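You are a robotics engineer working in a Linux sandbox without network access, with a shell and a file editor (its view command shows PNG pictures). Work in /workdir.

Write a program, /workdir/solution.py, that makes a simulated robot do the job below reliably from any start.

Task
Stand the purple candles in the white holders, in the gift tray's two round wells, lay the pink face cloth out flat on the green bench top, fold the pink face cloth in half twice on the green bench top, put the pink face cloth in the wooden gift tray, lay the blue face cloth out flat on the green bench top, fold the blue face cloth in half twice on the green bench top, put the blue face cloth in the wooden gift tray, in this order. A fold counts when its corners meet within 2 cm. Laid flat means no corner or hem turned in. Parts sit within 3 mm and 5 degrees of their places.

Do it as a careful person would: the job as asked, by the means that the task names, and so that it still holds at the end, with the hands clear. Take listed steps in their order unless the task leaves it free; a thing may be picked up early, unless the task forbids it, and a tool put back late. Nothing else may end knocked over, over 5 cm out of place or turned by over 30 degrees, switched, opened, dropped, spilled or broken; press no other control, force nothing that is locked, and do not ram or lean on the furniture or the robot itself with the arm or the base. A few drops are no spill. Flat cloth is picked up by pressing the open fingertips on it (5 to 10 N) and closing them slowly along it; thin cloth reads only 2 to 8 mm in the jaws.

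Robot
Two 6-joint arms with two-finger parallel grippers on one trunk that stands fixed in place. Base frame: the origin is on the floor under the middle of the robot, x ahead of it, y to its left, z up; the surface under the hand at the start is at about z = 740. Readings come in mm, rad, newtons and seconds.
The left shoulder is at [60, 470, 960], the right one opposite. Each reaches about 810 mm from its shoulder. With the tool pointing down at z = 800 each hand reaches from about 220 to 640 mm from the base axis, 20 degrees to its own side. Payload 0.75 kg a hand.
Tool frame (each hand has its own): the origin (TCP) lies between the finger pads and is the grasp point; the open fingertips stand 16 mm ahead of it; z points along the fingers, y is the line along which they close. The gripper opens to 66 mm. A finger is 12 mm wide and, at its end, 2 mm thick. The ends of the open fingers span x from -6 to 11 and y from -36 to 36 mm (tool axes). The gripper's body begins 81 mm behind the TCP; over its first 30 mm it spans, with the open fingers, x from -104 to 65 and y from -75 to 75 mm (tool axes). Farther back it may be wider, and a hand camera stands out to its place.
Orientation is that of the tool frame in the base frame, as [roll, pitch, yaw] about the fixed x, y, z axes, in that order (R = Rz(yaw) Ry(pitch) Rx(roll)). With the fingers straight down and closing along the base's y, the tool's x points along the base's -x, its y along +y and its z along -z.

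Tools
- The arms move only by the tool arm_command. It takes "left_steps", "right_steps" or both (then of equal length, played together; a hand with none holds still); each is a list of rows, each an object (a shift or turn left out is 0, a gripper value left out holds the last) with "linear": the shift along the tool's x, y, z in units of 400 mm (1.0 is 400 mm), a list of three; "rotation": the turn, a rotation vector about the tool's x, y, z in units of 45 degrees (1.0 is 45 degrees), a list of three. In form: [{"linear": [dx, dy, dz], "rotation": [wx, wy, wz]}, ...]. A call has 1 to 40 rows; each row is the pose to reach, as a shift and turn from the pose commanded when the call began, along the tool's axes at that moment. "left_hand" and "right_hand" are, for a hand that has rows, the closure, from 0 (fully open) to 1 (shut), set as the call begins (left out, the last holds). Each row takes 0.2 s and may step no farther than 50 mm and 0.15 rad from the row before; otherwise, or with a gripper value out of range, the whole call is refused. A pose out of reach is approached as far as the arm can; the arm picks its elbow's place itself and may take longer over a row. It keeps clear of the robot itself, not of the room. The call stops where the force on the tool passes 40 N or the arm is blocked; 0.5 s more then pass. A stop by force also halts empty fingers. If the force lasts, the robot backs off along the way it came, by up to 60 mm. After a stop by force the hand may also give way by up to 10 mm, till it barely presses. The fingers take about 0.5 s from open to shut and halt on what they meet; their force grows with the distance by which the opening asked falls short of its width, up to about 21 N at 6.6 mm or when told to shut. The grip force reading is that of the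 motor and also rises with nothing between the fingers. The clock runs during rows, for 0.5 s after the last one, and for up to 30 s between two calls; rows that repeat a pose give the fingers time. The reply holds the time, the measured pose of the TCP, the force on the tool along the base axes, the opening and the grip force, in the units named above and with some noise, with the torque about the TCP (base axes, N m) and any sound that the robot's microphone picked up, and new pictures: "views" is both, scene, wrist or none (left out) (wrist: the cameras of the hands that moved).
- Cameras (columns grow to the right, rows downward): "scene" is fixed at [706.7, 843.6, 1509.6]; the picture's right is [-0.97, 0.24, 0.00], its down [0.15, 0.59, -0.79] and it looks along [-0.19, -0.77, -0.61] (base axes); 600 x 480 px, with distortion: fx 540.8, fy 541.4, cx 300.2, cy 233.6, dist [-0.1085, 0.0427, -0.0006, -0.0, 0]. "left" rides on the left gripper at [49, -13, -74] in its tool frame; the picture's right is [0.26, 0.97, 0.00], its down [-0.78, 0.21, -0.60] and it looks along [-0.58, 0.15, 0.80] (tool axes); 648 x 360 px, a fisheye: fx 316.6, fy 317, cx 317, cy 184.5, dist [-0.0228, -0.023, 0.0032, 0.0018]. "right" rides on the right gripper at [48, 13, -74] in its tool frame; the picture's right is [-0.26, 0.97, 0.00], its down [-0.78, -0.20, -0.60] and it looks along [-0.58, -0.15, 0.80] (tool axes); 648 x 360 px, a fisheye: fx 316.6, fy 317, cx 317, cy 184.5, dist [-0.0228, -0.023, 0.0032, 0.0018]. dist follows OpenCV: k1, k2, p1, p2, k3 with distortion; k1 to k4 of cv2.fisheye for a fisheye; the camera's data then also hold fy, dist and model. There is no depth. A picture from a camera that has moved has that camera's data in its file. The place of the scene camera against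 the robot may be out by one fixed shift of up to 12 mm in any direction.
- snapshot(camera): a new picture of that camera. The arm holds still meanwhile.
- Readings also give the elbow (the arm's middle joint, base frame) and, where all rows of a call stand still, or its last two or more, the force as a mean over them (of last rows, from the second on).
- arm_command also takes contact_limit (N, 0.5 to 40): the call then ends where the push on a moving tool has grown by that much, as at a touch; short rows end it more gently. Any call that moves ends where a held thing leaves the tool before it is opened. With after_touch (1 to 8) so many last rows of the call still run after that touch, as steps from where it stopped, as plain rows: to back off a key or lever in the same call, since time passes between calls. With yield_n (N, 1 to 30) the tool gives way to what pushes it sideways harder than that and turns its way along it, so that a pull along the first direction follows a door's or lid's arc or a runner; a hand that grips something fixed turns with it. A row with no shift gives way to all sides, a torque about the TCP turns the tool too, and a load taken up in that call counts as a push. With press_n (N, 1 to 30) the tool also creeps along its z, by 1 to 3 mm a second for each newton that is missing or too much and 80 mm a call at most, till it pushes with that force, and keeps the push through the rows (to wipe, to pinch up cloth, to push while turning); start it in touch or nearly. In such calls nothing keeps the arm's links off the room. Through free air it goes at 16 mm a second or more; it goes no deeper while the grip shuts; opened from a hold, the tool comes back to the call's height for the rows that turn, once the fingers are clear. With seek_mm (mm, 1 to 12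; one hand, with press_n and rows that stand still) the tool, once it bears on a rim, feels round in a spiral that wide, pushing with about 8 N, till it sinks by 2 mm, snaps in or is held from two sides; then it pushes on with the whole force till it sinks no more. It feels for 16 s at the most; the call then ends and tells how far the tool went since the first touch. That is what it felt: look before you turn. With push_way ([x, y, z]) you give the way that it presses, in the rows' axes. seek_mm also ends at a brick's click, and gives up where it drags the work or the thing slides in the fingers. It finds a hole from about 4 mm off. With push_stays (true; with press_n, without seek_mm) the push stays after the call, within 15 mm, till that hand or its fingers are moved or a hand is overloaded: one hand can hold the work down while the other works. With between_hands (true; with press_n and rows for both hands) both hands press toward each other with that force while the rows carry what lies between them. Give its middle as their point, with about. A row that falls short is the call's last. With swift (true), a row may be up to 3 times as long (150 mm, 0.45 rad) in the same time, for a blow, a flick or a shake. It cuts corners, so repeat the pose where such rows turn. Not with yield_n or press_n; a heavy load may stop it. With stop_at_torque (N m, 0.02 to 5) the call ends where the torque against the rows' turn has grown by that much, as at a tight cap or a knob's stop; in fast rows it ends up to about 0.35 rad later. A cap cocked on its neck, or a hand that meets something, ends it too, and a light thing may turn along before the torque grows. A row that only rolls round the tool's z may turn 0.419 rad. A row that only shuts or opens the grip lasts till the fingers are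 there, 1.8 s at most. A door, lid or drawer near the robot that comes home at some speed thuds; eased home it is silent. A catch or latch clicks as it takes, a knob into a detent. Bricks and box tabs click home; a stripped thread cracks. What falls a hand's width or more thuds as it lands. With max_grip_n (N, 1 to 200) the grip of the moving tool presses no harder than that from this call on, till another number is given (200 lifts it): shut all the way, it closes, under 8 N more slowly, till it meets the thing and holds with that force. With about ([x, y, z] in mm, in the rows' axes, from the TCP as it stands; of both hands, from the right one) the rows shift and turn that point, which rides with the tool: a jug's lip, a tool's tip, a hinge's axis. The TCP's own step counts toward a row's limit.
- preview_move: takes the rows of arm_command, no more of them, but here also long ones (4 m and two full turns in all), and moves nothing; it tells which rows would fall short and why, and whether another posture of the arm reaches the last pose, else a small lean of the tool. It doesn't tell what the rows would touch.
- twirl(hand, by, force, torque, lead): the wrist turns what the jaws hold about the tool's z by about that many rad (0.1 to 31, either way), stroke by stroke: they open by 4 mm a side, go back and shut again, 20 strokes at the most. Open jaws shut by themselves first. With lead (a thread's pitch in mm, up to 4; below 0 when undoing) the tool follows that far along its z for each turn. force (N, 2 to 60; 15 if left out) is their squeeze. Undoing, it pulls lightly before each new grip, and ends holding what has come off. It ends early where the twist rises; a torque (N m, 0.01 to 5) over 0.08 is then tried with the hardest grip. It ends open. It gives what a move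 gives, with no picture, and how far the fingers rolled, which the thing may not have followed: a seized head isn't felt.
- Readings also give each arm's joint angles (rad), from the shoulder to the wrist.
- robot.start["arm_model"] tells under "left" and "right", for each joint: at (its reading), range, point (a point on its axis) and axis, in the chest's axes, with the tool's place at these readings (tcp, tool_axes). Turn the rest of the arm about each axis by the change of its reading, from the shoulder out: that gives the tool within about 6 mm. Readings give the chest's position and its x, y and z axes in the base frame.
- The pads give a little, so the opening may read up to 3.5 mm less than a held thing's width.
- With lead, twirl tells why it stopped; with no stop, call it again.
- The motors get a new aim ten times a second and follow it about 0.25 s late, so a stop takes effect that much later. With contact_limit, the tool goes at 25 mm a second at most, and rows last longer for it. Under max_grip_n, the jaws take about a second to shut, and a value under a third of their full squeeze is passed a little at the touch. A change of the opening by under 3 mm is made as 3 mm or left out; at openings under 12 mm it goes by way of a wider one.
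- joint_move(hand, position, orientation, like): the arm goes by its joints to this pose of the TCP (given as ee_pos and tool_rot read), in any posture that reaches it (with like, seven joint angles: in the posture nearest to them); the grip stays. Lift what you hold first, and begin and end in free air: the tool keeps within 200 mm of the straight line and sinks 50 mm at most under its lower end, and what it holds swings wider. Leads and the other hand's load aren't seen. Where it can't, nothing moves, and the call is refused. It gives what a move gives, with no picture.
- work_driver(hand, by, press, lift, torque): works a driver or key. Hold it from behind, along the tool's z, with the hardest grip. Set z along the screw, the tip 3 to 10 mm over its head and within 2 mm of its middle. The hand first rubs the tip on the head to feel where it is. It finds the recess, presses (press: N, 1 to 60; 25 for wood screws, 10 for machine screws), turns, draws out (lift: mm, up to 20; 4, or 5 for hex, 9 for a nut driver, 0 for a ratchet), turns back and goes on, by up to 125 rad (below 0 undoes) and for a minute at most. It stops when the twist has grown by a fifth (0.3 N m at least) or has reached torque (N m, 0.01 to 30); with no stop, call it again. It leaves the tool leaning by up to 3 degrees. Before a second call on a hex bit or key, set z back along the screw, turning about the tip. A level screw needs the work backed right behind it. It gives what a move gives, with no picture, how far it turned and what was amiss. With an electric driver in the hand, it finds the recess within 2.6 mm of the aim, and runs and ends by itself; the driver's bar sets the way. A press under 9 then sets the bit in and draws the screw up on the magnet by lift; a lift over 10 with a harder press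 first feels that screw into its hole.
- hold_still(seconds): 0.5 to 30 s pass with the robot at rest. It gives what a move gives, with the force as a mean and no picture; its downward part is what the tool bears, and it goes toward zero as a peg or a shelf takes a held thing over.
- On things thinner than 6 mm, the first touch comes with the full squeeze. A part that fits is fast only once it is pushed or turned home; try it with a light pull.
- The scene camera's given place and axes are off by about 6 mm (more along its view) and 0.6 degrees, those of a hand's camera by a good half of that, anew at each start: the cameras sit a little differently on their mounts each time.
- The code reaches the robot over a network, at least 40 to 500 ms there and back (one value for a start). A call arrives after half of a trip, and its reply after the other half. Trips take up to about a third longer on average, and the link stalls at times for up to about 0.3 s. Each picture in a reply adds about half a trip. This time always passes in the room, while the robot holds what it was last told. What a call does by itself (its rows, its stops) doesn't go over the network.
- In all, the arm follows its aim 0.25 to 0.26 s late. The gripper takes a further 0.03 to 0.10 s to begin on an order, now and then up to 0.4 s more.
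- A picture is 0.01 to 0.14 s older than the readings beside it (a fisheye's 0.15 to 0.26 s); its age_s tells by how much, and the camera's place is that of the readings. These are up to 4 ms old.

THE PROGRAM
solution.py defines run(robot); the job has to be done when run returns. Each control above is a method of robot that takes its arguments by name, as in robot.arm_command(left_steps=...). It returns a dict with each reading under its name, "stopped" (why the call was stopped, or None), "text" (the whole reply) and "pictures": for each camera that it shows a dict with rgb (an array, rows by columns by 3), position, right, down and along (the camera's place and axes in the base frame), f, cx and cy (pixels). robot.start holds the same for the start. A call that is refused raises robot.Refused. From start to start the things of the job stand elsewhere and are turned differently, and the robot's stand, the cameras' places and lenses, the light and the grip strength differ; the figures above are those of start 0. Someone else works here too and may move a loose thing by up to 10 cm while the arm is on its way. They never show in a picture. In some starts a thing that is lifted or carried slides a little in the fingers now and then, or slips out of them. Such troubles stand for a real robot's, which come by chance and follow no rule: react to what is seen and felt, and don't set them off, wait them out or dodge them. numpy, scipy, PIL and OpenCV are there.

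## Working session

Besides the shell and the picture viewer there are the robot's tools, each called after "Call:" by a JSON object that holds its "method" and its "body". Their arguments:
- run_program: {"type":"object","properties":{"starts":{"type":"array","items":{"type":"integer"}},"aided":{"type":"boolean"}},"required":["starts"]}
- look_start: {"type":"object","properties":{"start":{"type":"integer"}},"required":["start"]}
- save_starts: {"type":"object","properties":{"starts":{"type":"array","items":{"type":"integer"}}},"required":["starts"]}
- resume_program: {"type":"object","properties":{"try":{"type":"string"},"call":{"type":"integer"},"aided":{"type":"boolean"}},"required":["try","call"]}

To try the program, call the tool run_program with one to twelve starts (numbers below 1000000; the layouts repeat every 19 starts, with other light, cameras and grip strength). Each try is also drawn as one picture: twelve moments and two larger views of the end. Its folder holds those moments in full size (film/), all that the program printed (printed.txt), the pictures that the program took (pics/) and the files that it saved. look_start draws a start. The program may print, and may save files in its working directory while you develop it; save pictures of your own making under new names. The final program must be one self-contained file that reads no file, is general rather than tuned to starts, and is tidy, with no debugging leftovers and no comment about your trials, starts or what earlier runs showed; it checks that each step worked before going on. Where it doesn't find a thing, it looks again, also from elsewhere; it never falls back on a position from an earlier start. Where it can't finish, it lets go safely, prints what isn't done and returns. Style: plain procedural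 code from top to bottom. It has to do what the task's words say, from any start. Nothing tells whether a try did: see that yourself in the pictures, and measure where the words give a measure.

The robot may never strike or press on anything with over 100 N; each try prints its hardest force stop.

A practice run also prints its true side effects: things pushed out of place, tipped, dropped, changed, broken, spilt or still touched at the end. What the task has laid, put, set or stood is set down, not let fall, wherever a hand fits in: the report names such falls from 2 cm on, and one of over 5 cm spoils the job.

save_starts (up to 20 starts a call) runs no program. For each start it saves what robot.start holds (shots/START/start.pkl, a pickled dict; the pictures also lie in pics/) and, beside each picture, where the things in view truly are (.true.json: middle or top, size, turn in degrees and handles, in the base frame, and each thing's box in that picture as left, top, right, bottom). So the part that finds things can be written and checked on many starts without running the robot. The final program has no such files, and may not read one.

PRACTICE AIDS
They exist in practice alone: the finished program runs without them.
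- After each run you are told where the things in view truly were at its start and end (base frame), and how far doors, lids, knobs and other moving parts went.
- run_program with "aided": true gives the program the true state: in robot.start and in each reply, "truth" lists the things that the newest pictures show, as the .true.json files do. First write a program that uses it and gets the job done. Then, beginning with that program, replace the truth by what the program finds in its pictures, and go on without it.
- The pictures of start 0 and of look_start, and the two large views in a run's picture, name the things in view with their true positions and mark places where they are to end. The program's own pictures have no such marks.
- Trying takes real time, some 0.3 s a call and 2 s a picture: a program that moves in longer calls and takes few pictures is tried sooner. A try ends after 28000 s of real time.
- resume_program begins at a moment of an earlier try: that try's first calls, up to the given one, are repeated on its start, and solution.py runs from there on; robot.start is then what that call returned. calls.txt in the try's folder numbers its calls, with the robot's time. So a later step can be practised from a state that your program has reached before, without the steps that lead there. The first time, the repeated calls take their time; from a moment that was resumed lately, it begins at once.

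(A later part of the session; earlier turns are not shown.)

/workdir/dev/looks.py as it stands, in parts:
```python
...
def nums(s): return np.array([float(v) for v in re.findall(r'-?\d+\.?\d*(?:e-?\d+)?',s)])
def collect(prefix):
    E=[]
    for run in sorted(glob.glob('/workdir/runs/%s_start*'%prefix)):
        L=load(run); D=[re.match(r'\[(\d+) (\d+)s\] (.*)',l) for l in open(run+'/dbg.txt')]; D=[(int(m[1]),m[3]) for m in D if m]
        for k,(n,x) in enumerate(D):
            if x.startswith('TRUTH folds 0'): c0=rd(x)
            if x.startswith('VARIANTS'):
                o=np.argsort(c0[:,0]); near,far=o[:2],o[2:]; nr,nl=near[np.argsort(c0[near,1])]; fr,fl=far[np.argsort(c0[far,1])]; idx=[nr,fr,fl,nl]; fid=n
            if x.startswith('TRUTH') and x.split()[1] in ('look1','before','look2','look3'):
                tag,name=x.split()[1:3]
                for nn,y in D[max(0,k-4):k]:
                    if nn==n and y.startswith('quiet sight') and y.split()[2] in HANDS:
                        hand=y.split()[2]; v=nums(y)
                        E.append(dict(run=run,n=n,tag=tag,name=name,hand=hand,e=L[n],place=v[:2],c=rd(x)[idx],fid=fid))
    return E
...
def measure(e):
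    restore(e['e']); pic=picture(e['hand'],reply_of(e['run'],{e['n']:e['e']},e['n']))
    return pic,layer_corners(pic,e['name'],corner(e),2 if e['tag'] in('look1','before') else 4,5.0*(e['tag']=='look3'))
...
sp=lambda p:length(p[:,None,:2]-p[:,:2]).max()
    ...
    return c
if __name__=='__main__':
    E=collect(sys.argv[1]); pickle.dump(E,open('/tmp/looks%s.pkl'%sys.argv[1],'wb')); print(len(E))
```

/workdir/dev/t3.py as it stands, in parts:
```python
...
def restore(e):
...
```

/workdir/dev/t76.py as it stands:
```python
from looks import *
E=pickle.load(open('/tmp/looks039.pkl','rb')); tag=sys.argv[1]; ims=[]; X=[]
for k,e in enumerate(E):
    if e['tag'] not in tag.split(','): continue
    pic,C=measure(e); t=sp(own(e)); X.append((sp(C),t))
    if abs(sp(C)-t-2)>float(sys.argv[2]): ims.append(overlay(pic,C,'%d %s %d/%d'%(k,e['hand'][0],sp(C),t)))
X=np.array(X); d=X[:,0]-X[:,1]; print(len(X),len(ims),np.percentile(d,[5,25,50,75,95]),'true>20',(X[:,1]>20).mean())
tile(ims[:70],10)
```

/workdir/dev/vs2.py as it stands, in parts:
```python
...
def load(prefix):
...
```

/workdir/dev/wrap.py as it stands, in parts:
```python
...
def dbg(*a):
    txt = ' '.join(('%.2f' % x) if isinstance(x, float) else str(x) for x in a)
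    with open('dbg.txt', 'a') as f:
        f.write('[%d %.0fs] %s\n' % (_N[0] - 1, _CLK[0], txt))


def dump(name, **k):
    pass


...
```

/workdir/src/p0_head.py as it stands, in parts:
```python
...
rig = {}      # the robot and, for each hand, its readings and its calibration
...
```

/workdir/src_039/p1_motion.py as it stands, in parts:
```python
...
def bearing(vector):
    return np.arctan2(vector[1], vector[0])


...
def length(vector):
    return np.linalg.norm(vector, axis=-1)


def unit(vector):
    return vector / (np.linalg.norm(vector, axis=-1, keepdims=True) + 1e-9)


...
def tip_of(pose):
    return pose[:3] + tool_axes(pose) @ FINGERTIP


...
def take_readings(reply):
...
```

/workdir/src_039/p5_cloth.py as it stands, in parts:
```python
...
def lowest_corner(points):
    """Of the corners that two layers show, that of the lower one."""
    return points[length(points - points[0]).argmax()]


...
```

View /workdir/view/a.png

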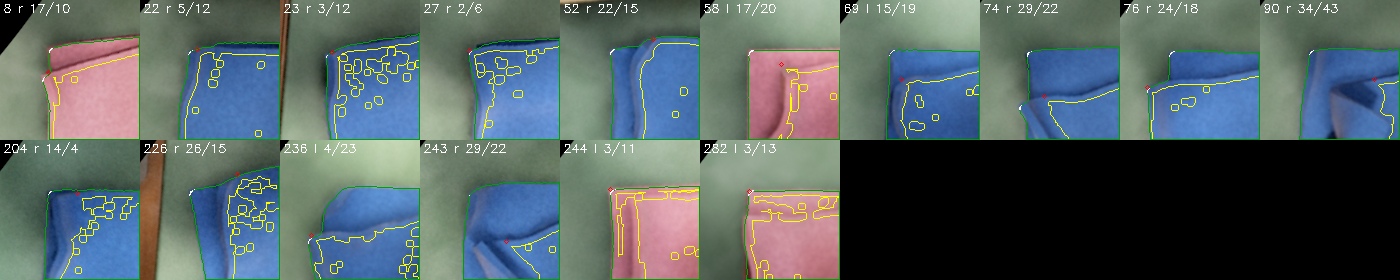

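```bash
cd /workdir/dev && cat > t77.py <<'EOF'
from looks import *
import vs2
def table(prefix):
    E=pickle.load(open('/tmp/looks%s.pkl'%prefix,'rb')); F,S=vs2.load(prefix)
    for f in F:
        D=[l for l in open('/workdir/runs/'+f['run']+'/dbg.txt')]; f['cor']={}
        for e in E:
            if e['run'].endswith(f['run']) and e['fid']==f['n']:
                pic,C=measure(e); f['m'+e['tag']+e['hand'][0]]=C
                for l in D:
                    if l.startswith('[%d '%e['n']) and 'MISS' in l: f['cor'][l.split()[3]]=nums(l.split('with')[1])
    pickle.dump((F,S),open('/tmp/folds%s.pkl'%prefix,'wb')); return F,S
if __name__=='__main__':
    F,S=table(sys.argv[1]); g=lambda v:'%3d,%3d'%(round(v[0]),round(v[1]))
    for f in F:
        s='%s %4d %s '%(f['run'][9:],f['n'],f['name'][0])+' '.join('%.1f'%w for w in f['pw'][:2])
        if 'look1' not in f or 'left' not in f['cor']: continue
        if max(np.abs(f['cor']['left']).max(),np.abs(f['cor']['right']).max())>9.5 and 'look2' not in f: continue
        c=f['look1']; s+=' g%-7s L %s (c%s) R %s (c%s)'%(str(f.get('g')).replace(' ',''),g(c[2]-c[3]),g(f['cor']['left']),g(c[1]-c[0]),g(f['cor']['right']))
        if 'look2' in f:
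            c=f['look2']; s+=' | w%.1f '%f['w']+' '.join(g(c[k]-c[0]) for k in (1,2,3))+' (%d/%d) c%s'%(sp(c),sp(np.vstack([f['mbeforer'],f['mlook2r']])),g(f['cor']['page']))
        print(s)
EOF
python3 t77.py 039
```

```text
200  181 p 3.5 3.8 g[24,28] L -11,-21 (c  0,  0) R  11,  3 (c  0,  0)
200  215 p 3.4 3.8 g[25,26] L  -2, -5 (c  4,  7) R   0, 15 (c -3,  3) | w8.3  -5, 11   4,-13   5, -3 (25/29) c  0,  0
200  285 p 4.0 3.8 g[26,27] L   6, -3 (c  4,  5) R  -4, 12 (c -2,  0) | w7.5  -2,  8  17,-23  10, -3 (36/50) c  0,  1
200  354 p 2.9 3.4 g[26,25] L  16, -9 (c  2,  2) R   8,  2 (c  0, -1) | w9.8   8,  1  32,-17   9,  0 (36/12) c -1,  1
200  438 b 4.0 4.2 g[26,30] L  -3,-11 (c -1,  0) R   1,  3 (c -1,  0)
200  493 b 7.2 4.8 g[41,31] L  -7,-11 (c -1,  0) R  -2,  1 (c  0,  3) | w7.2  -1, -1  -6, 17   3, 19 (20/26) c -3,  2
200  584 b 3.5 3.8 g[23,28] L -13, -4 (c  0,  0) R -12,  3 (c  0,  4) | w6.1 -14,  4  -7, -5   9,  8 (23/27) c -4, -1
200  664 b 3.8 3.4 g[25,30] L  -6,-10 (c  1, -1) R  -6,  6 (c  0,  6) | w6.7  -5, -1 -14, -8  -6,  1 (16/15) c -6, -2
201  169 p 3.8 3.8 g[22,25] L   4,-14 (c  0,  0) R   2, 13 (c  0,  0) | w6.2   4,  6  15,-17  10, -6 (25/27) c  0,  0
201  239 p 4.1 3.8 g[21,25] L   8,-11 (c -4,  2) R -12, 25 (c  1, -2)
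201  372 p 4.6 3.0 g[20,28] L  -3,-25 (c -9, -4) R   7,  4 (c  6, -7)
201  417 p 3.5 4.1 g[19,26] L  -5,-22 (c -8,  0) R  10,  6 (c  5, -6)
201  462 p 4.1 4.6 g[22,28] L  -2,-11 (c -7,  2) R   3,  2 (c  3, -6) | w7.3   0,  0  -6, -4  -2, -3 (7/10) c -3,  3
201  580 b 2.7 4.1 g[22,26] L  -2, -8 (c -7,  2) R   0, 12 (c  3, -5) | w6.8  -1,  8   1, -5   1,  7 (13/19) c -2,  5
201  651 b 4.9 3.0 g[26,24] L   2,-21 (c -7,  2) R  10,  7 (c  3, -5)
201  685 b 4.1 2.7 g[24,19] L   3,-13 (c -8,  3) R  15, -1 (c  1, -5)
201  730 b 4.1 4.1 g[22,26] L   0,-10 (c -9,  4) R  -3,  7 (c  0, -3) | w7.6  -5,  5  -7, -1  -5, 12 (13/15) c -5,  2
202  149 p 3.5 4.3 g[20,26] L  17,-11 (c  0,  0) R  -1,  7 (c  0,  0) | w5.9  -3,  5  15,-12   9,  3 (24/27) c  0,  0
202  242 p 3.9 2.7 g[22,22] L   0,-15 (c -8, -4) R   0,  3 (c  1,  0) | w5.5   1,  0   3, -5  15,  4 (15/19) c -2, -3
203  135 p 3.4 3.0 g[27,23] L   3,-17 (c  0,  0) R   4, 11 (c  0,  0) | w6.8   6,  5  13,-12   6,  3 (18/21) c  0,  0
203  195 p 3.8 3.8 g[22,24] L   3, -5 (c -2,  3) R   0, 15 (c -2, -1) | w6.8   1,  8   8,-14   2,  2 (23/30) c -1, -2
203  255 p 3.8 3.8 g[26,23] L  -1,-11 (c -5,  0) R  -1, 11 (c -2, -2) | w7.2   1,  6  13,-20  10, -5 (28/28) c  0, -3
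203  346 p 2.7 3.4 g[22,24] L  -3,-13 (c -5,  0) R  -5, 14 (c -1, -3) | w6.1  -4,  7  -1, -1   1,  8 (9/18) c -1, -1
203  433 b 4.2 3.8 g[24,25] L  -3, -8 (c -5,  0) R   4,  5 (c  0, -5) | w7.6   0,  2  -1, -6   3,  1 (8/10) c  1, -3
203  529 b 3.0 2.7 g[25,28] L   0,-16 (c -4, -1) R   3,  4 (c  0, -4) | w6.8   3,  1   3, -8   5, -2 (9/11) c  1, -3
204  162 p 5.2 2.5 g[26,28] L  12,-26 (c  0,  0) R   5, 17 (c  0,  0)
204  222 p 4.0 3.8 g[26,27] L  -6,-10 (c -7,  8) R  -4,  4 (c -2, -5) | w6.5  -5,  1  -4,-11   4, -5 (12/18) c  0,  0
204  319 b 2.9 3.8 g[23,24] L   1, -4 (c -5,  8) R  -4, 11 (c  2, -4)
204  353 b 3.9 3.8 g[26,25] L   2, -1 (c -5,  5) R -10, 20 (c  1,  0)
204  398 b 4.0 3.3 g[26,25] L   2, -4 (c -6,  2) R  -6, 13 (c -2,  4)
204  443 b 4.2 3.1 g[26,25] L   6, -1 (c -7,  1) R  -9, 22 (c -2,  6)
204  477 b 3.9 3.9 g[25,24] L  -4, -6 (c -9, -1) R -16, 26 (c -5,  8)
204  981 b 3.8 4.0 g[24,26] L   4, -2 (c-12, -6) R   0, 17 (c -6, 12) | w8.5  -5, 15   7,-14   3,  4 (31/33) c -3,  6
205  182 p 4.1 3.7 g[36,25] L  -2,  3 (c  0,  0) R  -3, 12 (c  0,  0) | w8.5  -4,  9   2,-18   1,  0 (27/34) c  0,  0
205  241 p 2.6 4.1 g[21,26] L  -5,-34 (c -1, -8) R   7, 11 (c  5, -2)
205  275 p 3.7 4.1 g[25,27] L  -1,-17 (c  0, -2) R  -1,  8 (c  4, -4) | w6.7   0,  4  10,-15   7, -3 (21/22) c  2, -1
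205  335 p 4.4 4.1 g[26,26] L  -1, -7 (c -1, -1) R   0,  7 (c  5, -4) | w5.9  -2,  3   4,-15   4, -4 (18/21) c  1, -1
205  405 p 3.7 4.1 g[25,26] L -10,-19 (c -2, -2) R   5,  2 (c  6, -4)
205  461 p 3.0 4.1 g[22,25] L  11,-13 (c  0, -1) R   7,  6 (c  6, -2) | w4.8   7,  4  27, -3   3, 14 (29/16) c  2,  0
205  579 p 4.1 3.7 g[25,25] L   3, -5 (c -2, -1) R   0,  9 (c  5, -2) | w6.3  -1,  6  10,-23  10, -8 (31/30) c  2, -3
205  703 p 3.3 3.7 g[23,24] L   3,-15 (c -3, -1) R  -1,  5 (c  6, -2) | w5.5  -1,  2   8,-14   6, -3 (18/18) c  1, -1
205  824 p 4.1 3.7 g[23,25] L  -3,-14 (c -4, -1) R  10,  5 (c  6, -2) | w7.8   8,  0  -5,  4  -8, 17 (23/26) c  1, -1
206  268 p 4.8 2.9 g[25,23] L   4,-16 (c  0,  0) R  -4,  9 (c  0,  0) | w7.8   2,  2   7, 11   5, 12 (13/15) c  0,  0
206  356 b 4.8 4.4 g[24,24] L  -6,-11 (c -2,  4) R   2,  7 (c  4,  0) | w8.0   1,  0  -2, -2  13,  6 (17/18) c  1, -7
207  269 p 4.2 3.4 g[25,26] L   6,-13 (c  0,  0) R   1, 12 (c  0,  0) | w7.6   3,  8  11, -1   9,  3 (12/10) c  0,  0
207  356 b 3.8 2.7 g[25,25] L   2, -9 (c -2,  2) R   2,  5 (c  1, -2) | w7.6   2, -1   0, -7   4, -1 (7/11) c -1, -3
208  164 p 3.6 3.6 g[24,24] L   0, -8 (c  0,  0) R  -1,  9 (c  0,  0) | w6.3  -4,  4   0, -6   4,  7 (13/15) c  0,  0
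208  240 b 2.7 3.9 g[24,29] L  -7,-12 (c  1, -2) R  -2,  2 (c  2, -1)
208  296 b 2.7 3.0 g[28,24] L  -2,-13 (c -1, -8) R  15,  1 (c  5,  1) | w6.3  11, -6   8,-10  11, -8 (13/26) c  2, -4
208  388 b 3.9 2.7 g[28,29] L  -4,-11 (c -1, -7) R  -2,  7 (c  1,  3) | w8.1   1,  2   1,-13  -8, 10 (24/28) c -2, -8
208  488 b 3.6 3.9 g[24,28] L  -1,-12 (c -1, -9) R   2,  4 (c  2,  4)
208  533 b 3.9 3.6 g[26,27] L -10, -8 (c -2, -9) R -10,  3 (c  1,  6)
210  228 p 4.5 4.5 g[32,27] L  11, -3 (c  0,  0) R  -2, 11 (c  0,  0) | w9.2   0,  6  17,-19  10, -2 (30/32) c  0,  0
210  330 p 3.8 3.5 g[24,24] L   8, -6 (c -1, -8) R  -1,  9 (c  3, -1) | w9.2   1,  5   8,-14   4,  3 (20/22) c -3,  0
210  480 p 3.5 4.2 g[20,27] L  -9,-22 (c -5, -6) R   3,  6 (c  2, -2)
210  550 p 3.5 3.8 g[20,23] L  -5,-22 (c -3, -4) R   5, 11 (c  2, -1)
210  595 p 4.5 3.8 g[28,24] L  -2,-11 (c -2, -1) R   6,  6 (c  3, -2) | w6.8   4, -1  -2, -7   1,  4 (11/13) c -3, -2
210  715 b 3.2 3.8 g[26,26] L   2, -5 (c -2, -1) R   0,  7 (c  2, -2) | w7.0  -2,  3   9,-19   3, -1 (24/24) c -2, -2
210  774 b 3.8 4.0 g[25,26] L  -6,-23 (c -2, -2) R   1,  8 (c  3, -2)
210  808 b 4.0 4.0 g[29,26] L   3, -4 (c -2, -1) R   3,  9 (c  3, -2) | w8.5  -2,  6   2,-20   0, -2 (26/25) c -2, -2
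210  879 b 3.8 4.0 g[25,23] L  -9,-11 (c -3, -2) R  -3,  3 (c  3, -2)
210  913 b 3.5 4.0 g[26,26] L   2,-16 (c -4, -3) R   3,  5 (c  3, -1) | w7.0   1,  1   9, -7   7,  2 (11/15) c -1, -1
211  269 p 3.6 4.2 g[19,25] L  -9,-21 (c  0,  0) R  -2,  9 (c  0,  0)
211  314 p 4.2 3.9 g[24,27] L  -2,-13 (c  4,  5) R   5,  5 (c  2, -1) | w5.9   3, -1   1,-11   4, -5 (11/12) c  0,  0
211  391 b 2.8 4.2 g[25,25] L  -1,-11 (c  3,  0) R   6,  7 (c  1,  1) | w6.2   0,  4   1,-10   0,  7 (17/18) c  0,  3
211  484 b 3.9 5.0 g[26,19] L  -4,-12 (c  3,  0) R  -9, 11 (c  0,  1)
211  529 b 4.2 3.9 g[25,24] L  -2,-13 (c  4,  0) R   7,  5 (c  2,  4) | w8.7   4,  2   0,  9   3,  6 (9/14) c  1,  1
```

```bash
cd /workdir/dev && cat > t78.py <<'EOF'
import numpy as np, pickle, vs2
np.set_printoptions(precision=2,suppress=True,linewidth=160)
def rob(X,y):
    w=np.ones(len(y))
    for _ in range(20):
        b=np.linalg.lstsq(X*w[:,None],y*w,rcond=None)[0]; r=y-X@b; s=1.48*np.median(np.abs(r))+0.3; w=1/np.sqrt(1+(r/2/s)**2)
    return b,s,r
def data(runs):
    R=[]
    for run in runs:
        F,S=vs2.load(run)
        for f in F:
            c2=f.get('look2',f.get('folds2'))
            if 'folds1' in f and c2 is not None:
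                c=f['folds1'][:,:2]; ax=(c[3]-c[0])/np.linalg.norm(c[3]-c[0]); A=np.array([[ax[1],-ax[0]],ax])
                d=f['dragged'][:,:2]; c2=c2[:,:2]
                R.append(np.r_[A@(c[2]-c[3]),A@(c[1]-c[0]),c2[1]-c2[0],c2[2]-c2[3],c2[3]-c2[0],f['w'],d[1]-d[0],d[2]-d[3],int(run),f['V'].get('slack',0),f['depth']])
    return np.array(R)
if __name__=='__main__':
  for runs in (['038'],['039'],['037'],['036']):
    R=data(runs)
    R=R[(np.abs(R[:,:10]).max(1)<35)]
    print(runs,len(R),'mean L,R,fr-nr,fl-nl,nl-nr',R[:,:10].mean(0),'\n sd',R[:,:10].std(0),'S %.1f %.1f'%((R[:,5]+R[:,7]).mean(),(R[:,5]+R[:,7]).std()))
    X=np.c_[R[:,:4],np.ones(len(R))]
    for k,n in enumerate(['fr.x','fr.y','fl-nl.x','fl-nl.y','nl.x','nl.y']):
        b,s,r=rob(X,R[:,4+k]); print('  ',n.ljust(8),b,'%.1f %.1f'%(s,r.std()))
EOF
python3 t78.py
```

```text
['038'] 41 mean L,R,fr-nr,fl-nl,nl-nr [  1.03 -10.24   0.21   5.04  -0.22   1.71   0.93 -11.27  -1.1    9.02] 
 sd [6.44 5.85 7.05 5.24 7.59 5.33 7.23 6.98 6.99 6.  ] S -9.6 5.4
   fr.x     [ 0.13 -0.26  0.9   0.   -3.2 ] 1.5 2.1
   fr.y     [ 0.18  0.15 -0.25  0.56  0.18] 1.9 2.2
   fl-nl.x  [ 0.93  0.03  0.22  0.16 -0.81] 3.6 3.8
   fl-nl.y  [ -0.35  -0.64   0.28   0.21 -18.56] 5.3 4.1
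   nl.x     [ 0.01 -0.24  0.25 -0.31 -2.18] 5.3 5.7
   nl.y     [ 0.04 -0.21 -0.42  0.01  7.27] 4.2 5.4
['039'] 43 mean L,R,fr-nr,fl-nl,nl-nr [  0.96  -9.8    0.75   7.73   0.14   3.56   0.6  -11.35   4.3    2.3 ] 
 sd [5.77 4.59 4.61 3.87 4.37 3.83 7.59 5.81 5.15 6.4 ] S -7.8 5.1
   fr.x     [ 0.19 -0.26  0.69  0.08 -3.63] 1.9 1.9
   fr.y     [ 0.08  0.14 -0.15  0.7  -0.33] 1.9 1.5
   fl-nl.x  [ 0.77 -0.04  0.22  0.43 -4.55] 2.6 4.7
   fl-nl.y  [ -0.37  -0.45   0.15  -0.27 -13.44] 3.8 4.4
   nl.x     [ 0.32 -0.13 -0.27 -0.11  3.72] 3.6 4.9
   nl.y     [-0.08 -0.3  -0.24  0.06 -1.18] 6.8 6.2
['037'] 22 mean L,R,fr-nr,fl-nl,nl-nr [  0.37  -8.13   2.93  -0.97   1.27  -1.59  -0.18 -10.18  -1.     4.36] 
 sd [ 4.83  3.63  5.2   3.9   4.77  4.02  5.15  5.31 10.45  7.92] S -11.8 3.4
   fr.x     [ 0.1  -0.34  0.68  0.   -3.42] 1.7 1.4
   fr.y     [-0.04  0.18 -0.22  0.71  1.03] 1.3 1.3
   fl-nl.x  [ 0.72  0.46  0.32 -0.08  1.46] 2.1 3.5
   fl-nl.y  [ -0.18  -0.85  -0.13  -0.72 -16.76] 3.4 3.4
   nl.x     [-0.38  0.26 -0.65  0.38  2.89] 6.2 7.6
   nl.y     [0.53 0.22 0.34 0.35 4.03] 5.6 7.6
['036'] 22 mean L,R,fr-nr,fl-nl,nl-nr [  1.03  -6.81   1.58  -3.35   0.27  -2.73   1.18 -12.27   2.91  -0.64] 
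 sd [3.81 3.29 4.72 3.73 4.6  3.93 5.05 3.54 4.6  6.14] S -15.0 3.0
   fr.x     [ 0.12  0.05  0.94  0.03 -0.91] 1.4 1.0
   fr.y     [ 0.17  0.03 -0.22  0.8   0.03] 1.6 1.8
   fl-nl.x  [ 1.2  -0.28 -0.03  0.18 -1.33] 1.6 2.1
   fl-nl.y  [ -0.45  -0.29   0.37   0.04 -14.2 ] 3.7 2.5
   nl.x     [ 0.15 -0.76  0.28  0.14 -2.72] 3.7 3.6
   nl.y     [-0.02 -0.32 -0.02  1.29  2.22] 1.9 4.4
```

```bash
cd /workdir/dev && cat > t79.py <<'EOF'
from t78 import *
sp=lambda p:np.linalg.norm(p[:,None,:2]-p[:,:2],axis=-1).max()
def transfers(runs):
    T=[]
    for run in runs:
        F,S=vs2.load(run)
        for s in S:
            if s['V']['s3']=='D' and s['V']['grip3']>100 and 'folds3' in s:
                b,a=s['before'][:,:2],s['folds3'][:,:2]; d=(a-a[1:3].mean(0))-(b-b[1:3].mean(0)); T.append((s,d))
    return T
if __name__=='__main__':
    T=transfers(['038','039'])
    for s,d in T: print(s['run'],s['n'],'w%.1f'%s['w'],' '.join('%3d,%3d'%tuple(v) for v in d.round()),' %d -> %d'%(sp(s['before']),sp(s['folds3'])),'stop' if s['stop'] else '')
    D=np.array([d for s,d in T if sp(s['folds3'])<60]); print(np.median(D,0),D.std(0))
EOF
python3 t79.py; python3 t76.py look2,look3 4.5
```

```text
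038_start32 212 w9.2   4,  8   0, -2   0,  2  -2,  0  19 -> 19 stop
038_start34 213 w9.0   8,  4  -1,  2   1, -2  -4, -4  17 -> 16 
038_start36 358 w8.8   4,  5  -2, -3   2,  3  -8,  2  21 -> 21 
038_start36 442 w8.4   6,  8  -1, -1   1,  1  -5, -1  15 -> 18 
038_start39 243 w11.3   1,  4   3, -2  -3,  2  -7,  0  21 -> 24 
039_start200 382 w8.5   2, -4  -2, -3   2,  3  -2, -4  36 -> 32 
039_start200 692 w12.5   3, 11  -1, -1   1,  1  -4,  1  16 -> 24 stop
039_start201 490 w11.3   2,  0   1, -2  -1,  2  -4,  6  7 -> 9 
039_start201 758 w9.7   6,  6   0, -4   0,  4  -4,  4  13 -> 18 
039_start202 270 w8.6   5,  8   2, -1  -2,  1  -6,  0  15 -> 12 
039_start203 374 w8.4   6, 10  -1, -2   1,  2  -3,  4  9 -> 12 
039_start203 461 w8.0   6,  6   3, -6  -3,  6 -10, 10  8 -> 17 
039_start203 557 w10.3   0,  6   0, -1   0,  1  -6,  2  9 -> 13 
039_start204 250 w8.5   6,  4   2, -6  -2,  6  -8, 10  12 -> 15 
039_start205 489 w7.8   8,  2   0, -3   0,  3  -4,  1  29 -> 31 
039_start205 731 w8.5   6,  2   2, -4  -2,  4  -4,  6  18 -> 14 
039_start206 296 w9.4   4,  5   2, -1  -2,  1  -4,  2  13 -> 13 
039_start206 384 w12.2   0,  7   0, -2   0,  2  -4,  5  17 -> 15 stop
039_start207 297 w11.8   3,  0   1, -4  -1,  4  -3,  5  12 -> 8 stop
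039_start207 384 w7.6  -2,  6   2, -4  -2,  4  -8,  6  7 -> 13 
039_start208 192 w8.7   4, 11   0, -1   0,  1  -4,  1  13 -> 16 stop
039_start210 623 w8.2   8,  2   0,  0   0,  0  -4,  3  11 -> 14 
039_start210 941 w11.2  -1,  2   0, -3   0,  3  -4,  6  11 -> 13 
039_start211 342 w8.4   4,  2   0, -6   0,  6  -4,  6  11 -> 9 
039_start211 419 w10.6   4,  0   0, -2   0,  2  -6,  2  17 -> 18 
039_start211 557 w7.6  -8, 13   2,  0  -2,  0  -4,  4  9 -> 17 
[[ 4.25  5.  ]
 [ 0.25 -2.5 ]
 [-0.25  2.5 ]
 [-4.25  2.5 ]] [[3.56 3.95]
 [1.48 1.75]
 [1.48 1.75]
 [1.87 3.42]]
64 14 [-11.46  -1.79   0.53   2.3    5.5 ] true>20 0.359375
```

View /workdir/view/a.png

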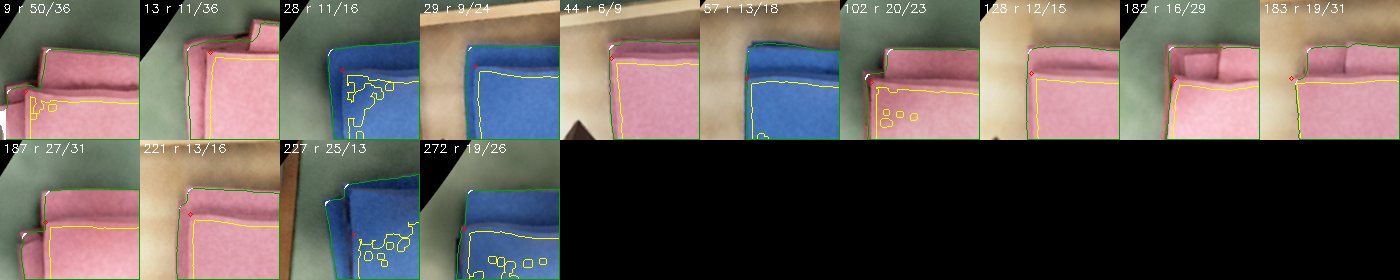

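```bash
cd /workdir/dev && cat > t80.py <<'EOF'
from t79 import *
R=data(['038','039']); R=R[(np.abs(R[:,:10]).max(1)<35)]
T=transfers(['038','039']); D=np.array([d for s,d in T if sp(s['folds3'])<60]); D=D[6:]
X=np.c_[R[:,:4],np.ones(len(R))]
B=[rob(X,R[:,4+k]) for k in range(4)]
for n,b in zip(['fr.x','fr.y','fl-nl.x','fl-nl.y'],B): print(n,b[0],b[1].round(1),b[2].std().round(1))
res=np.array([b[2] for b in B]).T; Bm=np.array([b[0] for b in B])
r39=R[:,15]==39
nlres=R[r39,8:10]-R[r39,8:10].mean(0); print('nl sd',nlres.std(0),'corr with fl-nl',np.corrcoef(nlres.T,R[r39,6:8].T)[:2,2:])
rng=np.random.default_rng(0); N=20000
SP=lambda P:np.linalg.norm(P[:,:,None]-P[:,None],axis=-1).max((1,2))
def sim(L,Rr,nl,sdF=(5.5,6.5,5,4.3),g1=19,g2=18,gx=99,v=False):
    F=np.r_[L,Rr]+rng.normal(size=(N,4))*sdF
    ok1=(np.hypot(F[:,0],F[:,1])+2+rng.normal(size=N)*2<g1)&(np.hypot(F[:,2],F[:,3])+2+rng.normal(size=N)*2<g1)&(np.abs(F[:,0]-L[0]+rng.normal(size=N)*2)<gx)
    Y=np.c_[F,np.ones(N)]@Bm.T+res[rng.integers(len(res),size=N)]
    n=np.array(nl)+nlres[rng.integers(len(nlres),size=N)]
    P=np.stack([0*n,Y[:,:2],n+Y[:,2:],n],1); Q=P+D[rng.integers(len(D),size=N)]
    def seen(Z,tray):
        vis=np.ones((N,4),bool)
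        for j in range(3):
            for i in range(4):
                if i!=j and (tray or (j==2 and True)): vis[:,j]&=~((Z[:,i]<Z[:,j]+1.5).all(1)&((i>j)|(Z[:,i]<Z[:,j]-1.5).any(1)))
        d=np.linalg.norm(Z[:,:,None]-Z[:,None],axis=-1)*(vis[:,:,None]&vis[:,None]); return d.max((1,2))+2+rng.normal(size=N)*2
    ok2=seen(P,False)<g2; ok3=seen(Q,True)<g2
    p1,p2,p3=ok1.mean(),ok2[ok1].mean(),ok3[ok1&ok2].mean(); a=ok1&ok2&ok3
    t=((30+(1-p1)*70)/p1+43+(1-p2)*120)/p2; t=(t+43+(1-p3)*150)/p3
    good=(SP(P)<=20)&(SP(Q)<=20)&(np.hypot(F[:,0],F[:,1])<=20)&(np.hypot(F[:,2],F[:,3])<=20)
    return p1,p2,p3,t,good[a].mean()
if __name__=='__main__':
    f=lambda r:'p %.2f %.2f %.2f t %3.0f good %.3f'%r
    for nl in ((4,2),(4,6),(4,9),(4,12),(1,9),(7,9)): print('nl',nl,f(sim((-1,-10.5),(1,8),nl)))
    for L in ((-1,-6),(-1,-8),(-1,-13),(-4,-9),(2,-9)): print('L',L,f(sim(L,(1,8),(4,9))))
    for Rr in ((1,3),(1,6),(1,11),(4,7),(-2,7)): print('R',Rr,f(sim((-1,-9),Rr,(4,9))))
    for g1,g2,gx in ((19,18,99),(21,18,99),(21,20,99),(21,22,99),(21,20,10),(21,20,8),(23,20,10)): print(g1,g2,gx,f(sim((-1,-9),(2,7),(4,9),g1=g1,g2=g2,gx=gx)))
EOF
python3 t80.py
```

```text
fr.x [ 0.14 -0.27  0.83  0.02 -3.45] 2.0 2.1
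fr.y [ 0.13  0.16 -0.19  0.65  0.13] 2.1 1.9
fl-nl.x [ 0.94  0.01  0.19  0.19 -1.64] 3.0 4.2
fl-nl.y [ -0.37  -0.58   0.2    0.01 -16.92] 4.1 4.4
nl sd [5.15 6.4 ] corr with fl-nl [[-0.06  0.11]
 [-0.01  0.  ]]
nl (4, 2) p 0.74 0.40 0.69 t 784 good 0.931
nl (4, 6) p 0.75 0.45 0.62 t 782 good 0.959
nl (4, 9) p 0.74 0.45 0.57 t 874 good 0.975
nl (4, 12) p 0.74 0.42 0.51 t 1075 good 0.974
nl (1, 9) p 0.74 0.48 0.55 t 844 good 0.956
nl (7, 9) p 0.75 0.40 0.57 t 983 good 0.981
L (-1, -6) p 0.87 0.38 0.55 t 986 good 0.973
L (-1, -8) p 0.82 0.41 0.56 t 919 good 0.976
L (-1, -13) p 0.64 0.49 0.58 t 859 good 0.970
L (-4, -9) p 0.77 0.45 0.59 t 807 good 0.975
L (2, -9) p 0.79 0.38 0.53 t 1074 good 0.971
R (1, 3) p 0.83 0.42 0.48 t 1055 good 0.965
R (1, 6) p 0.82 0.44 0.53 t 912 good 0.970
R (1, 11) p 0.72 0.42 0.61 t 886 good 0.974
R (4, 7) p 0.79 0.46 0.52 t 908 good 0.972
R (-2, 7) p 0.81 0.38 0.56 t 992 good 0.969
19 18 99 p 0.81 0.44 0.54 t 883 good 0.975
21 18 99 p 0.89 0.44 0.54 t 840 good 0.955
21 20 99 p 0.89 0.57 0.63 t 533 good 0.941
21 22 99 p 0.89 0.70 0.70 t 373 good 0.876
21 20 10 p 0.83 0.59 0.62 t 552 good 0.941
21 20 8 p 0.75 0.59 0.62 t 577 good 0.942
23 20 10 p 0.86 0.60 0.63 t 521 good 0.929
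```

```bash
cd /workdir/dev && cat > t81.py <<'EOF'
from looks import *
from t78 import rob
F,S=pickle.load(open('/tmp/folds039.pkl','rb')); rows=[]; Ls={}
for f in F:
    if 'look2' not in f: continue
    run='/workdir/runs/'+f['run']; D=open(run+'/dbg.txt').read().split('\n')
    if run not in Ls: Ls[run]=load(run)
    L=Ls[run]; na=f['N']['arc2']; nd=f['N']['dragged']; ns=f['N']['sc']
    get=lambda key,a,b:[x for x in D if key in x and a<=int(x[1:].split()[0])<=b]
    sg=nums(get('quiet sight left',na,na)[0].split('left')[1]); seen=sg[4]>=0.55; sighted=sg[:2]+sg[2:4]*seen
    v=nums(get('fold 2 at',na,na+1)[0].split('fold 2 at')[1]); tip=v[:3]; wend=v[3]
    tl=nums(get('] tail',nd,nd)[0].split('tail')[1]); 
    lo=nums(get('] lower',nd,nd+1)[0].split('lower')[1])
    restore(L[na]); tipa=tip_of(rig['left']['pose'])
    sc=[nums(x.split('left')[1]) for x in get('quiet sight left',ns-8,ns)]
    c=f['look2'][:,:2]; a=f['arc2'][:,:2]; d=f['dragged'][:,:2]; f1=f['folds1'][:,:2]
    line=tl[3:5]-sighted; ang=bearing(line)+np.arcsin(38/length(line))-np.pi/2
    rows.append(np.r_[c[3]-c[0]-f['cor']['page'], sighted-a[0], tip[:2]-sighted-f['cor']['page'], c[3]-tip[:2], c[0]-a[0], d[3]-tl[3:5], a[3]-tipa[:2], f['w'],f['depth'],wend,tip[2]-740,ang*100,f1[2]-f1[3],f1[1]-f1[0],seen,lo[2:4]-a[0],sc[1][:2]+sc[1][2:4]-f1[3],int(f['run'][-3:]),length(line)])
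R=np.array(rows); names='nl-nr.x nl-nr.y sight.x sight.y tip-sight.x tip-sight.y nl-tip.x nl-tip.y nrmove.x nrmove.y dragnl.x dragnl.y arcnl.x arcnl.y w depth wend tipz ang Lx Ly Rx Ry seen rlook.x rlook.y held.x held.y start line'.split()
ok=np.abs(R[:,:2]).max(1)<30; R=R[ok]
within=lambda v:np.sqrt(sum(((v[R[:,-2]==s]-v[R[:,-2]==s].mean())**2).sum() for s in set(R[:,-2]))/(len(v)-len(set(R[:,-2]))))
for k,n in enumerate(names): print(n.ljust(12),'%6.1f sd %4.1f within %4.1f  corr x %5.2f y %5.2f'%(R[:,k].mean(),R[:,k].std(),within(R[:,k]),np.corrcoef(R[:,k],R[:,0])[0,1],np.corrcoef(R[:,k],R[:,1])[0,1]))
pickle.dump((R,names),open('/tmp/r81.pkl','wb'))
EOF
python3 t81.py
```

```text
nl-nr.x         5.0 sd  4.6 within  4.4  corr x  1.00 y -0.33
nl-nr.y         3.0 sd  6.5 within  6.7  corr x -0.33 y  1.00
sight.x         1.3 sd  2.2 within  1.7  corr x -0.21 y -0.06
sight.y         0.0 sd  2.4 within  2.1  corr x  0.08 y  0.40
tip-sight.x    48.9 sd  1.6 within  1.5  corr x  0.11 y -0.34
tip-sight.y    22.9 sd  2.5 within  2.6  corr x -0.20 y  0.50
nl-tip.x      -45.3 sd  5.5 within  4.5  corr x  0.89 y -0.14
nl-tip.y      -20.1 sd  5.0 within  4.9  corr x -0.36 y  0.84
nrmove.x       -0.2 sd  0.6 within  0.6  corr x -0.10 y  0.13
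nrmove.y       -0.2 sd  0.5 within  0.6  corr x  0.05 y -0.16
dragnl.x      -25.3 sd  5.5 within  5.5  corr x  0.30 y -0.23
dragnl.y       22.7 sd  3.7 within  3.2  corr x -0.37 y -0.38
arcnl.x       -18.2 sd  7.2 within  7.2  corr x  0.20 y -0.16
arcnl.y        24.6 sd  4.9 within  4.4  corr x -0.13 y -0.41
w               7.1 sd  1.1 within  1.1  corr x -0.07 y  0.01
depth          15.3 sd  1.1 within  1.1  corr x -0.03 y -0.29
wend            5.8 sd  0.9 within  0.8  corr x  0.16 y -0.40
tipz           36.0 sd  1.3 within  1.3  corr x  0.01 y -0.40
ang           -15.2 sd  5.2 within  5.0  corr x -0.18 y  0.39
Lx              0.9 sd  5.7 within  5.9  corr x  0.24 y -0.22
Ly             -9.9 sd  4.6 within  4.6  corr x  0.02 y -0.25
Rx              0.9 sd  4.6 within  4.7  corr x -0.16 y -0.06
Ry              7.7 sd  3.9 within  4.2  corr x -0.01 y -0.19
seen            1.0 sd  0.0 within  0.0  corr x   nan y   nan
rlook.x         0.7 sd  3.1 within  2.4  corr x -0.31 y -0.03
rlook.y         1.5 sd  2.5 within  2.3  corr x  0.28 y  0.01
held.x          1.9 sd  3.6 within  2.2  corr x -0.47 y -0.07
held.y         -1.5 sd  2.6 within  1.8  corr x -0.30 y  0.10
start         204.9 sd  3.6 within  0.0  corr x -0.17 y  0.02
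line          231.0 sd  4.5 within  4.0  corr x -0.09 y  0.08
numpy/lib/_function_base_impl.py:3065: RuntimeWarning: invalid value encountered in divide
  c /= stddev[:, None]
numpy/lib/_function_base_impl.py:3066: RuntimeWarning: invalid value encountered in divide
  c /= stddev[None, :]
```

```bash
cd /workdir/dev && cat > t82.py <<'EOF'
import pickle, numpy as np, itertools, re, vs2
np.set_printoptions(precision=2,suppress=True,linewidth=160)
def nums(s): return np.array([float(v) for v in re.findall(r'-?\d+\.?\d*(?:e-?\d+)?',s)])
rows=[]
for run in ('037','038','039'):
  F,S=vs2.load(run)
  for f in F:
    c=f.get('look2',f.get('folds2'))
    if c is None or 'arc2' not in f: continue
    D=open('/workdir/runs/'+f['run']+'/dbg.txt').read().split('\n'); na=f['N']['arc2']; nd=f['N']['dragged']
    get=lambda key,a,b:[x for x in D if key in x and a<=int(x[1:].split()[0])<=b]
    v=nums(get('fold 2 at',na,na+1)[0].split('fold 2 at')[1]); tl=nums(get('] tail',nd,nd)[0].split('tail')[1]); f1=f['folds1'][:,:2]; c=c[:,:2]; d=f['dragged'][:,:2]
    hem=d[3]-d[0]; line=tl[3:5]-c[0]
    rows.append(np.r_[c[3]-v[:2],c[2]-v[:2],f['w'],tl[2],v[3],f['depth'],f['z'],np.arctan2(-line[0],line[1])*100,np.linalg.norm(line),f1[2]-f1[3],f1[1]-f1[0],v[2]-740,v[:2]-c[0],int(run)-38,f['name']=='pink'])
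R=np.array(rows); N='nl.x nl.y fl.x fl.y w wdrag wend depth z ang len Lx Ly Rx Ry tipz tip.x tip.y run pink'.split()
R=R[(np.abs(R[:,:4]-np.median(R[:,:4],0))<22).all(1)]; print(len(R))
for r in (-1,0,1): print(r,(R[:,18]==r).sum(),R[R[:,18]==r].mean(0),'\n  ',R[R[:,18]==r].std(0))
R=R[R[:,18]>=0]
def cv(cols,y):
    X=np.c_[R[:,cols]-R[:,cols].mean(0),np.ones(len(R))]; H=X@np.linalg.pinv(X); r=(y-H@y)/(1-np.diag(H)); return r.std(),np.linalg.pinv(X)@y
for k in range(4):
    cols=[]; print(N[k],'%.1f'%R[:,k].std(),end=': ')
    for _ in range(4):
        s,j=min((cv(cols+[j],R[:,k])[0],j) for j in range(4,len(N)) if j not in cols); cols.append(j); print(N[j],'%.2f'%s,end='  ')
    print(cv(cols,R[:,k])[1])
EOF
python3 t82.py
```

```text
82
-1 0 [nan nan nan nan nan nan nan nan nan nan nan nan nan nan nan nan nan nan nan nan] 
   [nan nan nan nan nan nan nan nan nan nan nan nan nan nan nan nan nan nan nan nan]
0 40 [-45.42 -17.52 -45.22 -28.5    6.7    5.87   5.61  15.34   1.87 -30.56 231.06   0.42 -10.6    0.3    5.08  35.9   44.    26.57   0.     0.53] 
   [4.74 5.16 6.05 6.85 1.22 0.92 0.9  1.15 0.65 4.41 4.36 4.21 5.64 7.06 5.18 1.02 5.68 5.34 0.   0.5 ]
1 42 [-45.44 -20.07 -45.37 -31.28   7.07   6.04   5.78  15.23   2.09 -32.27 231.78   0.5   -9.88   0.71   7.81  35.98  49.63  22.42   1.     0.6 ] 
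   [5.51 5.03 6.93 7.91 1.02 0.87 0.83 1.04 0.56 5.19 4.69 5.27 4.6  4.55 3.88 1.34 3.8  4.4  0.   0.49]
nl.x 5.1: tip.x 5.18  Ry 5.16  run 5.12  Rx 5.15  [ -0.27  -0.3    2.38  -0.11 -45.43]
nl.y 5.2: tip.x 4.99  Ly 4.80  wend 4.74  w 4.63  [ -0.44  -0.23  -2.95   1.65 -18.83]
fl.x 6.5: Lx 5.39  ang 5.10  depth 5.13  tip.y 5.17  [  0.76   0.43   0.53  -0.07 -45.3 ]
fl.y 7.5: Ly 6.04  tip.x 5.72  ang 5.46  Lx 5.41  [ -0.99  -0.44  -0.37  -0.25 -29.92]/workdir/dev/t82.py:17: RuntimeWarning: Mean of empty slice.
  for r in (-1,0,1): print(r,(R[:,18]==r).sum(),R[R[:,18]==r].mean(0),'\n  ',R[R[:,18]==r].std(0))
numpy/_core/_methods.py:136: RuntimeWarning: invalid value encountered in divide
  ret = um.true_divide(
numpy/_core/_methods.py:222: RuntimeWarning: Degrees of freedom <= 0 for slice
  ret = _var(a, axis=axis, dtype=dtype, out=out, ddof=ddof,
numpy/_core/_methods.py:180: RuntimeWarning: invalid value encountered in divide
  arrmean = um.true_divide(arrmean, div, out=arrmean,
numpy/_core/_methods.py:211: RuntimeWarning: invalid value encountered in divide
  ret = um.true_divide(
```

```bash
cd /workdir/dev && cat > t83.py <<'EOF'
from looks import *
import vs2
np.set_printoptions(precision=2,suppress=True,linewidth=160)
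F,S=pickle.load(open('/tmp/folds039.pkl','rb')); rows={'left':[],'right':[]}; Ls={}
for f in F:
    if 'look1' not in f or 'left' not in f['cor']: continue
    run='/workdir/runs/'+f['run']
    if run not in Ls: Ls[run]=load(run)
    L=Ls[run]; D=open(run+'/dbg.txt').read().split('\n'); get=lambda key,a,b:[x for x in D if key in x and a<=int(x[1:].split()[0])<=b]
    c=f['look1'][:,:2]; ax=unit(c[3]-c[0]); A=np.array([[ax[1],-ax[0]],ax]); na=f['N']['arc']; nd=f['N']['down']; npi=f['N']['pinched']
    goals=nums(get('] goals',na,na)[0].split('goals')[1])
    for k,(h,lo,up) in enumerate((('left',3,2),('right',0,1))):
        restore(L[na]); take_readings(L[nd]); tipd=tip_of(rig[h]['pose']); wd=rig[h]['width']; take_readings(L[npi+1]); tipt=tip_of(rig[h]['pose']); lean=rig[h]['pose'][4:]
        sg=nums(get('quiet sight '+h,na,na)[0].split(h)[1]); pin=nums(get('pinched '+h,npi,npi)[0].split(h)[1])
        m=f['mlook1'+h[0]]
        rows[h].append(np.r_[A@(c[up]-c[lo])-f['cor'][h],f['g'][k],f['pw'][k],wd,A@(goals[2*k:2*k+2]-f['arc'][lo,:2]),A@(tipd[:2]-goals[2*k:2*k+2])-f['cor'][h],tipd[2]-740,A@(f['taut'][up,:2]-tipt[:2]),A@(f['down'][up,:2]-tipd[:2]),A@(c[up]-tipd[:2]),A@(c[lo]-f['arc'][lo,:2]),f['cor'][h],f['cor']['left'][1]-f['cor']['right'][1],sg[4],pin[6],pin[7:10],-ax[0]*100,int(f['run'][-3:]),A@(m[0]-lowest_corner(m))-A@(c[up]-c[lo])])
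N='gap.x gap.y g pw wd sight.x sight.y tip.x tip.y tipz taut.x taut.y down.x down.y end.x end.y lowmove.x lowmove.y cor.x cor.y corsum score pz pdx pdy pdz ang start merr.x merr.y'.split()
pickle.dump((rows,N),open('/tmp/r83.pkl','wb'))
for h in rows:
    R=np.array(rows[h]); R=R[(np.abs(R[:,:2]-np.median(R[:,:2],0))<25).all(1)]; print(h,len(R))
    within=lambda v:np.sqrt(sum(((v[R[:,27]==s]-v[R[:,27]==s].mean())**2).sum() for s in set(R[:,27]))/(len(v)-len(set(R[:,27]))))
    for k,n in enumerate(N): print('  ',n.ljust(10),'%6.1f med %6.1f sd %4.1f within %4.1f  corr x %5.2f y %5.2f'%(R[:,k].mean(),np.median(R[:,k]),R[:,k].std(),within(R[:,k]),np.corrcoef(R[:,k],R[:,0])[0,1],np.corrcoef(R[:,k],R[:,1])[0,1]))
EOF
python3 t83.py 2>/dev/null
```

```text
left 96
   gap.x         3.4 med    3.8 sd  7.2 within  5.4  corr x  1.00 y  0.34
   gap.y       -10.2 med  -11.0 sd  7.9 within  7.7  corr x  0.34 y  1.00
   g            24.8 med   25.0 sd  3.1 within  3.1  corr x -0.10 y  0.27
   pw            3.8 med    3.8 sd  0.7 within  0.6  corr x -0.01 y  0.04
   wd            3.4 med    3.5 sd  0.5 within  0.5  corr x -0.02 y  0.24
   sight.x      -2.2 med   -2.2 sd  2.1 within  1.6  corr x  0.35 y  0.16
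   sight.y      -2.5 med   -2.6 sd  2.0 within  1.3  corr x  0.19 y  0.08
   tip.x        30.0 med   30.0 sd  4.3 within  4.1  corr x  0.25 y  0.29
   tip.y       -40.9 med  -41.1 sd  3.0 within  2.6  corr x  0.28 y -0.01
   tipz         14.0 med   13.8 sd  1.3 within  1.2  corr x -0.00 y  0.30
   taut.x        2.0 med    1.8 sd  2.1 within  1.8  corr x -0.24 y  0.11
   taut.y       16.6 med   16.5 sd  3.1 within  2.9  corr x -0.02 y -0.05
   down.x        2.4 med    2.2 sd  2.3 within  2.1  corr x -0.18 y  0.08
   down.y       15.4 med   15.8 sd  3.5 within  3.5  corr x -0.09 y  0.02
   end.x       -24.3 med  -24.1 sd  7.9 within  6.9  corr x  0.76 y  0.01
   end.y        33.0 med   31.6 sd  7.8 within  7.1  corr x  0.18 y  0.92
   lowmove.x     0.0 med   -0.0 sd  3.8 within  3.8  corr x  0.15 y -0.20
   lowmove.y    -0.2 med   -0.0 sd  1.7 within  1.7  corr x -0.02 y -0.34
   cor.x        -5.0 med   -4.0 sd  5.3 within  2.6  corr x -0.49 y -0.18
   cor.y        -2.3 med   -1.4 sd  4.5 within  3.2  corr x  0.03 y -0.12
   corsum       -5.0 med   -1.0 sd  9.4 within  6.5  corr x -0.13 y -0.30
   score         1.0 med    1.0 sd  0.0 within  0.0  corr x  0.19 y  0.02
   pz            3.4 med    3.4 sd  1.3 within  0.7  corr x  0.42 y -0.05
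   pdx           2.5 med    2.5 sd  2.1 within  1.8  corr x  0.26 y  0.12
   pdy          -4.6 med   -4.6 sd  2.3 within  2.0  corr x -0.29 y -0.14
   pdz           5.6 med    5.6 sd  1.4 within  0.8  corr x  0.40 y -0.10
   ang          -0.7 med   -1.0 sd  5.4 within  4.9  corr x  0.07 y -0.05
   start       204.7 med  204.0 sd  3.3 within  0.0  corr x -0.32 y  0.01
   merr.x        0.7 med    0.6 sd  3.2 within  3.1  corr x  0.11 y  0.15
   merr.y        0.9 med    0.2 sd  3.3 within  3.4  corr x  0.09 y  0.10
right 95
   gap.x        -2.5 med   -1.8 sd  7.6 within  6.8  corr x  1.00 y  0.09
   gap.y         8.3 med    8.5 sd  5.8 within  5.3  corr x  0.09 y  1.00
   g            25.3 med   25.0 sd  2.5 within  2.4  corr x -0.01 y -0.20
   pw            3.8 med    3.8 sd  0.5 within  0.5  corr x -0.30 y -0.05
   wd            3.5 med    3.6 sd  0.5 within  0.5  corr x -0.31 y -0.03
   sight.x      -0.4 med   -0.3 sd  2.7 within  1.3  corr x  0.35 y -0.07
   sight.y       3.8 med    3.7 sd  4.6 within  2.9  corr x -0.16 y  0.33
   tip.x        23.9 med   24.1 sd  3.8 within  3.6  corr x -0.13 y -0.10
   tip.y        34.1 med   34.3 sd  2.7 within  2.4  corr x -0.15 y -0.11
   tipz         13.8 med   13.7 sd  1.3 within  1.2  corr x -0.28 y -0.23
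   taut.x        2.0 med    1.7 sd  2.8 within  2.1  corr x -0.16 y -0.06
   taut.y      -16.4 med  -16.3 sd  3.1 within  2.5  corr x  0.22 y -0.05
   down.x        2.3 med    1.8 sd  2.8 within  2.3  corr x -0.22 y -0.08
   down.y      -16.6 med  -16.5 sd  3.1 within  2.6  corr x  0.18 y -0.07
   end.x       -25.2 med  -25.8 sd  9.1 within  8.5  corr x  0.83 y  0.07
   end.y       -29.9 med  -28.5 sd  6.0 within  5.4  corr x  0.32 y  0.76
   lowmove.x     0.7 med    0.0 sd  3.7 within  3.5  corr x  0.12 y -0.17
   lowmove.y    -0.4 med    0.0 sd  1.5 within  1.4  corr x  0.15 y  0.00
   cor.x         1.2 med    1.4 sd  3.4 within  1.8  corr x -0.16 y -0.07
   cor.y         2.6 med    0.0 sd  6.0 within  3.8  corr x -0.38 y -0.25
   corsum       -4.8 med   -1.0 sd  9.2 within  6.5  corr x  0.34 y  0.34
   score         0.9 med    1.0 sd  0.1 within  0.0  corr x  0.07 y -0.17
   pz            0.9 med    1.2 sd  1.1 within  0.2  corr x  0.37 y  0.07
   pdx           0.4 med    0.3 sd  1.7 within  1.7  corr x -0.01 y -0.17
   pdy           3.7 med    3.5 sd  2.1 within  2.0  corr x  0.02 y -0.21
   pdz           3.1 med    3.2 sd  1.1 within  0.4  corr x  0.43 y  0.03
   ang          -0.7 med   -0.8 sd  5.4 within  4.9  corr x  0.01 y -0.04
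   start       204.7 med  204.0 sd  3.4 within  0.0  corr x  0.17 y -0.08
   merr.x        0.4 med    0.2 sd  3.9 within  3.9  corr x  0.21 y -0.04
   merr.y        0.8 med    1.0 sd  1.7 within  1.8  corr x -0.33 y  0.09
```

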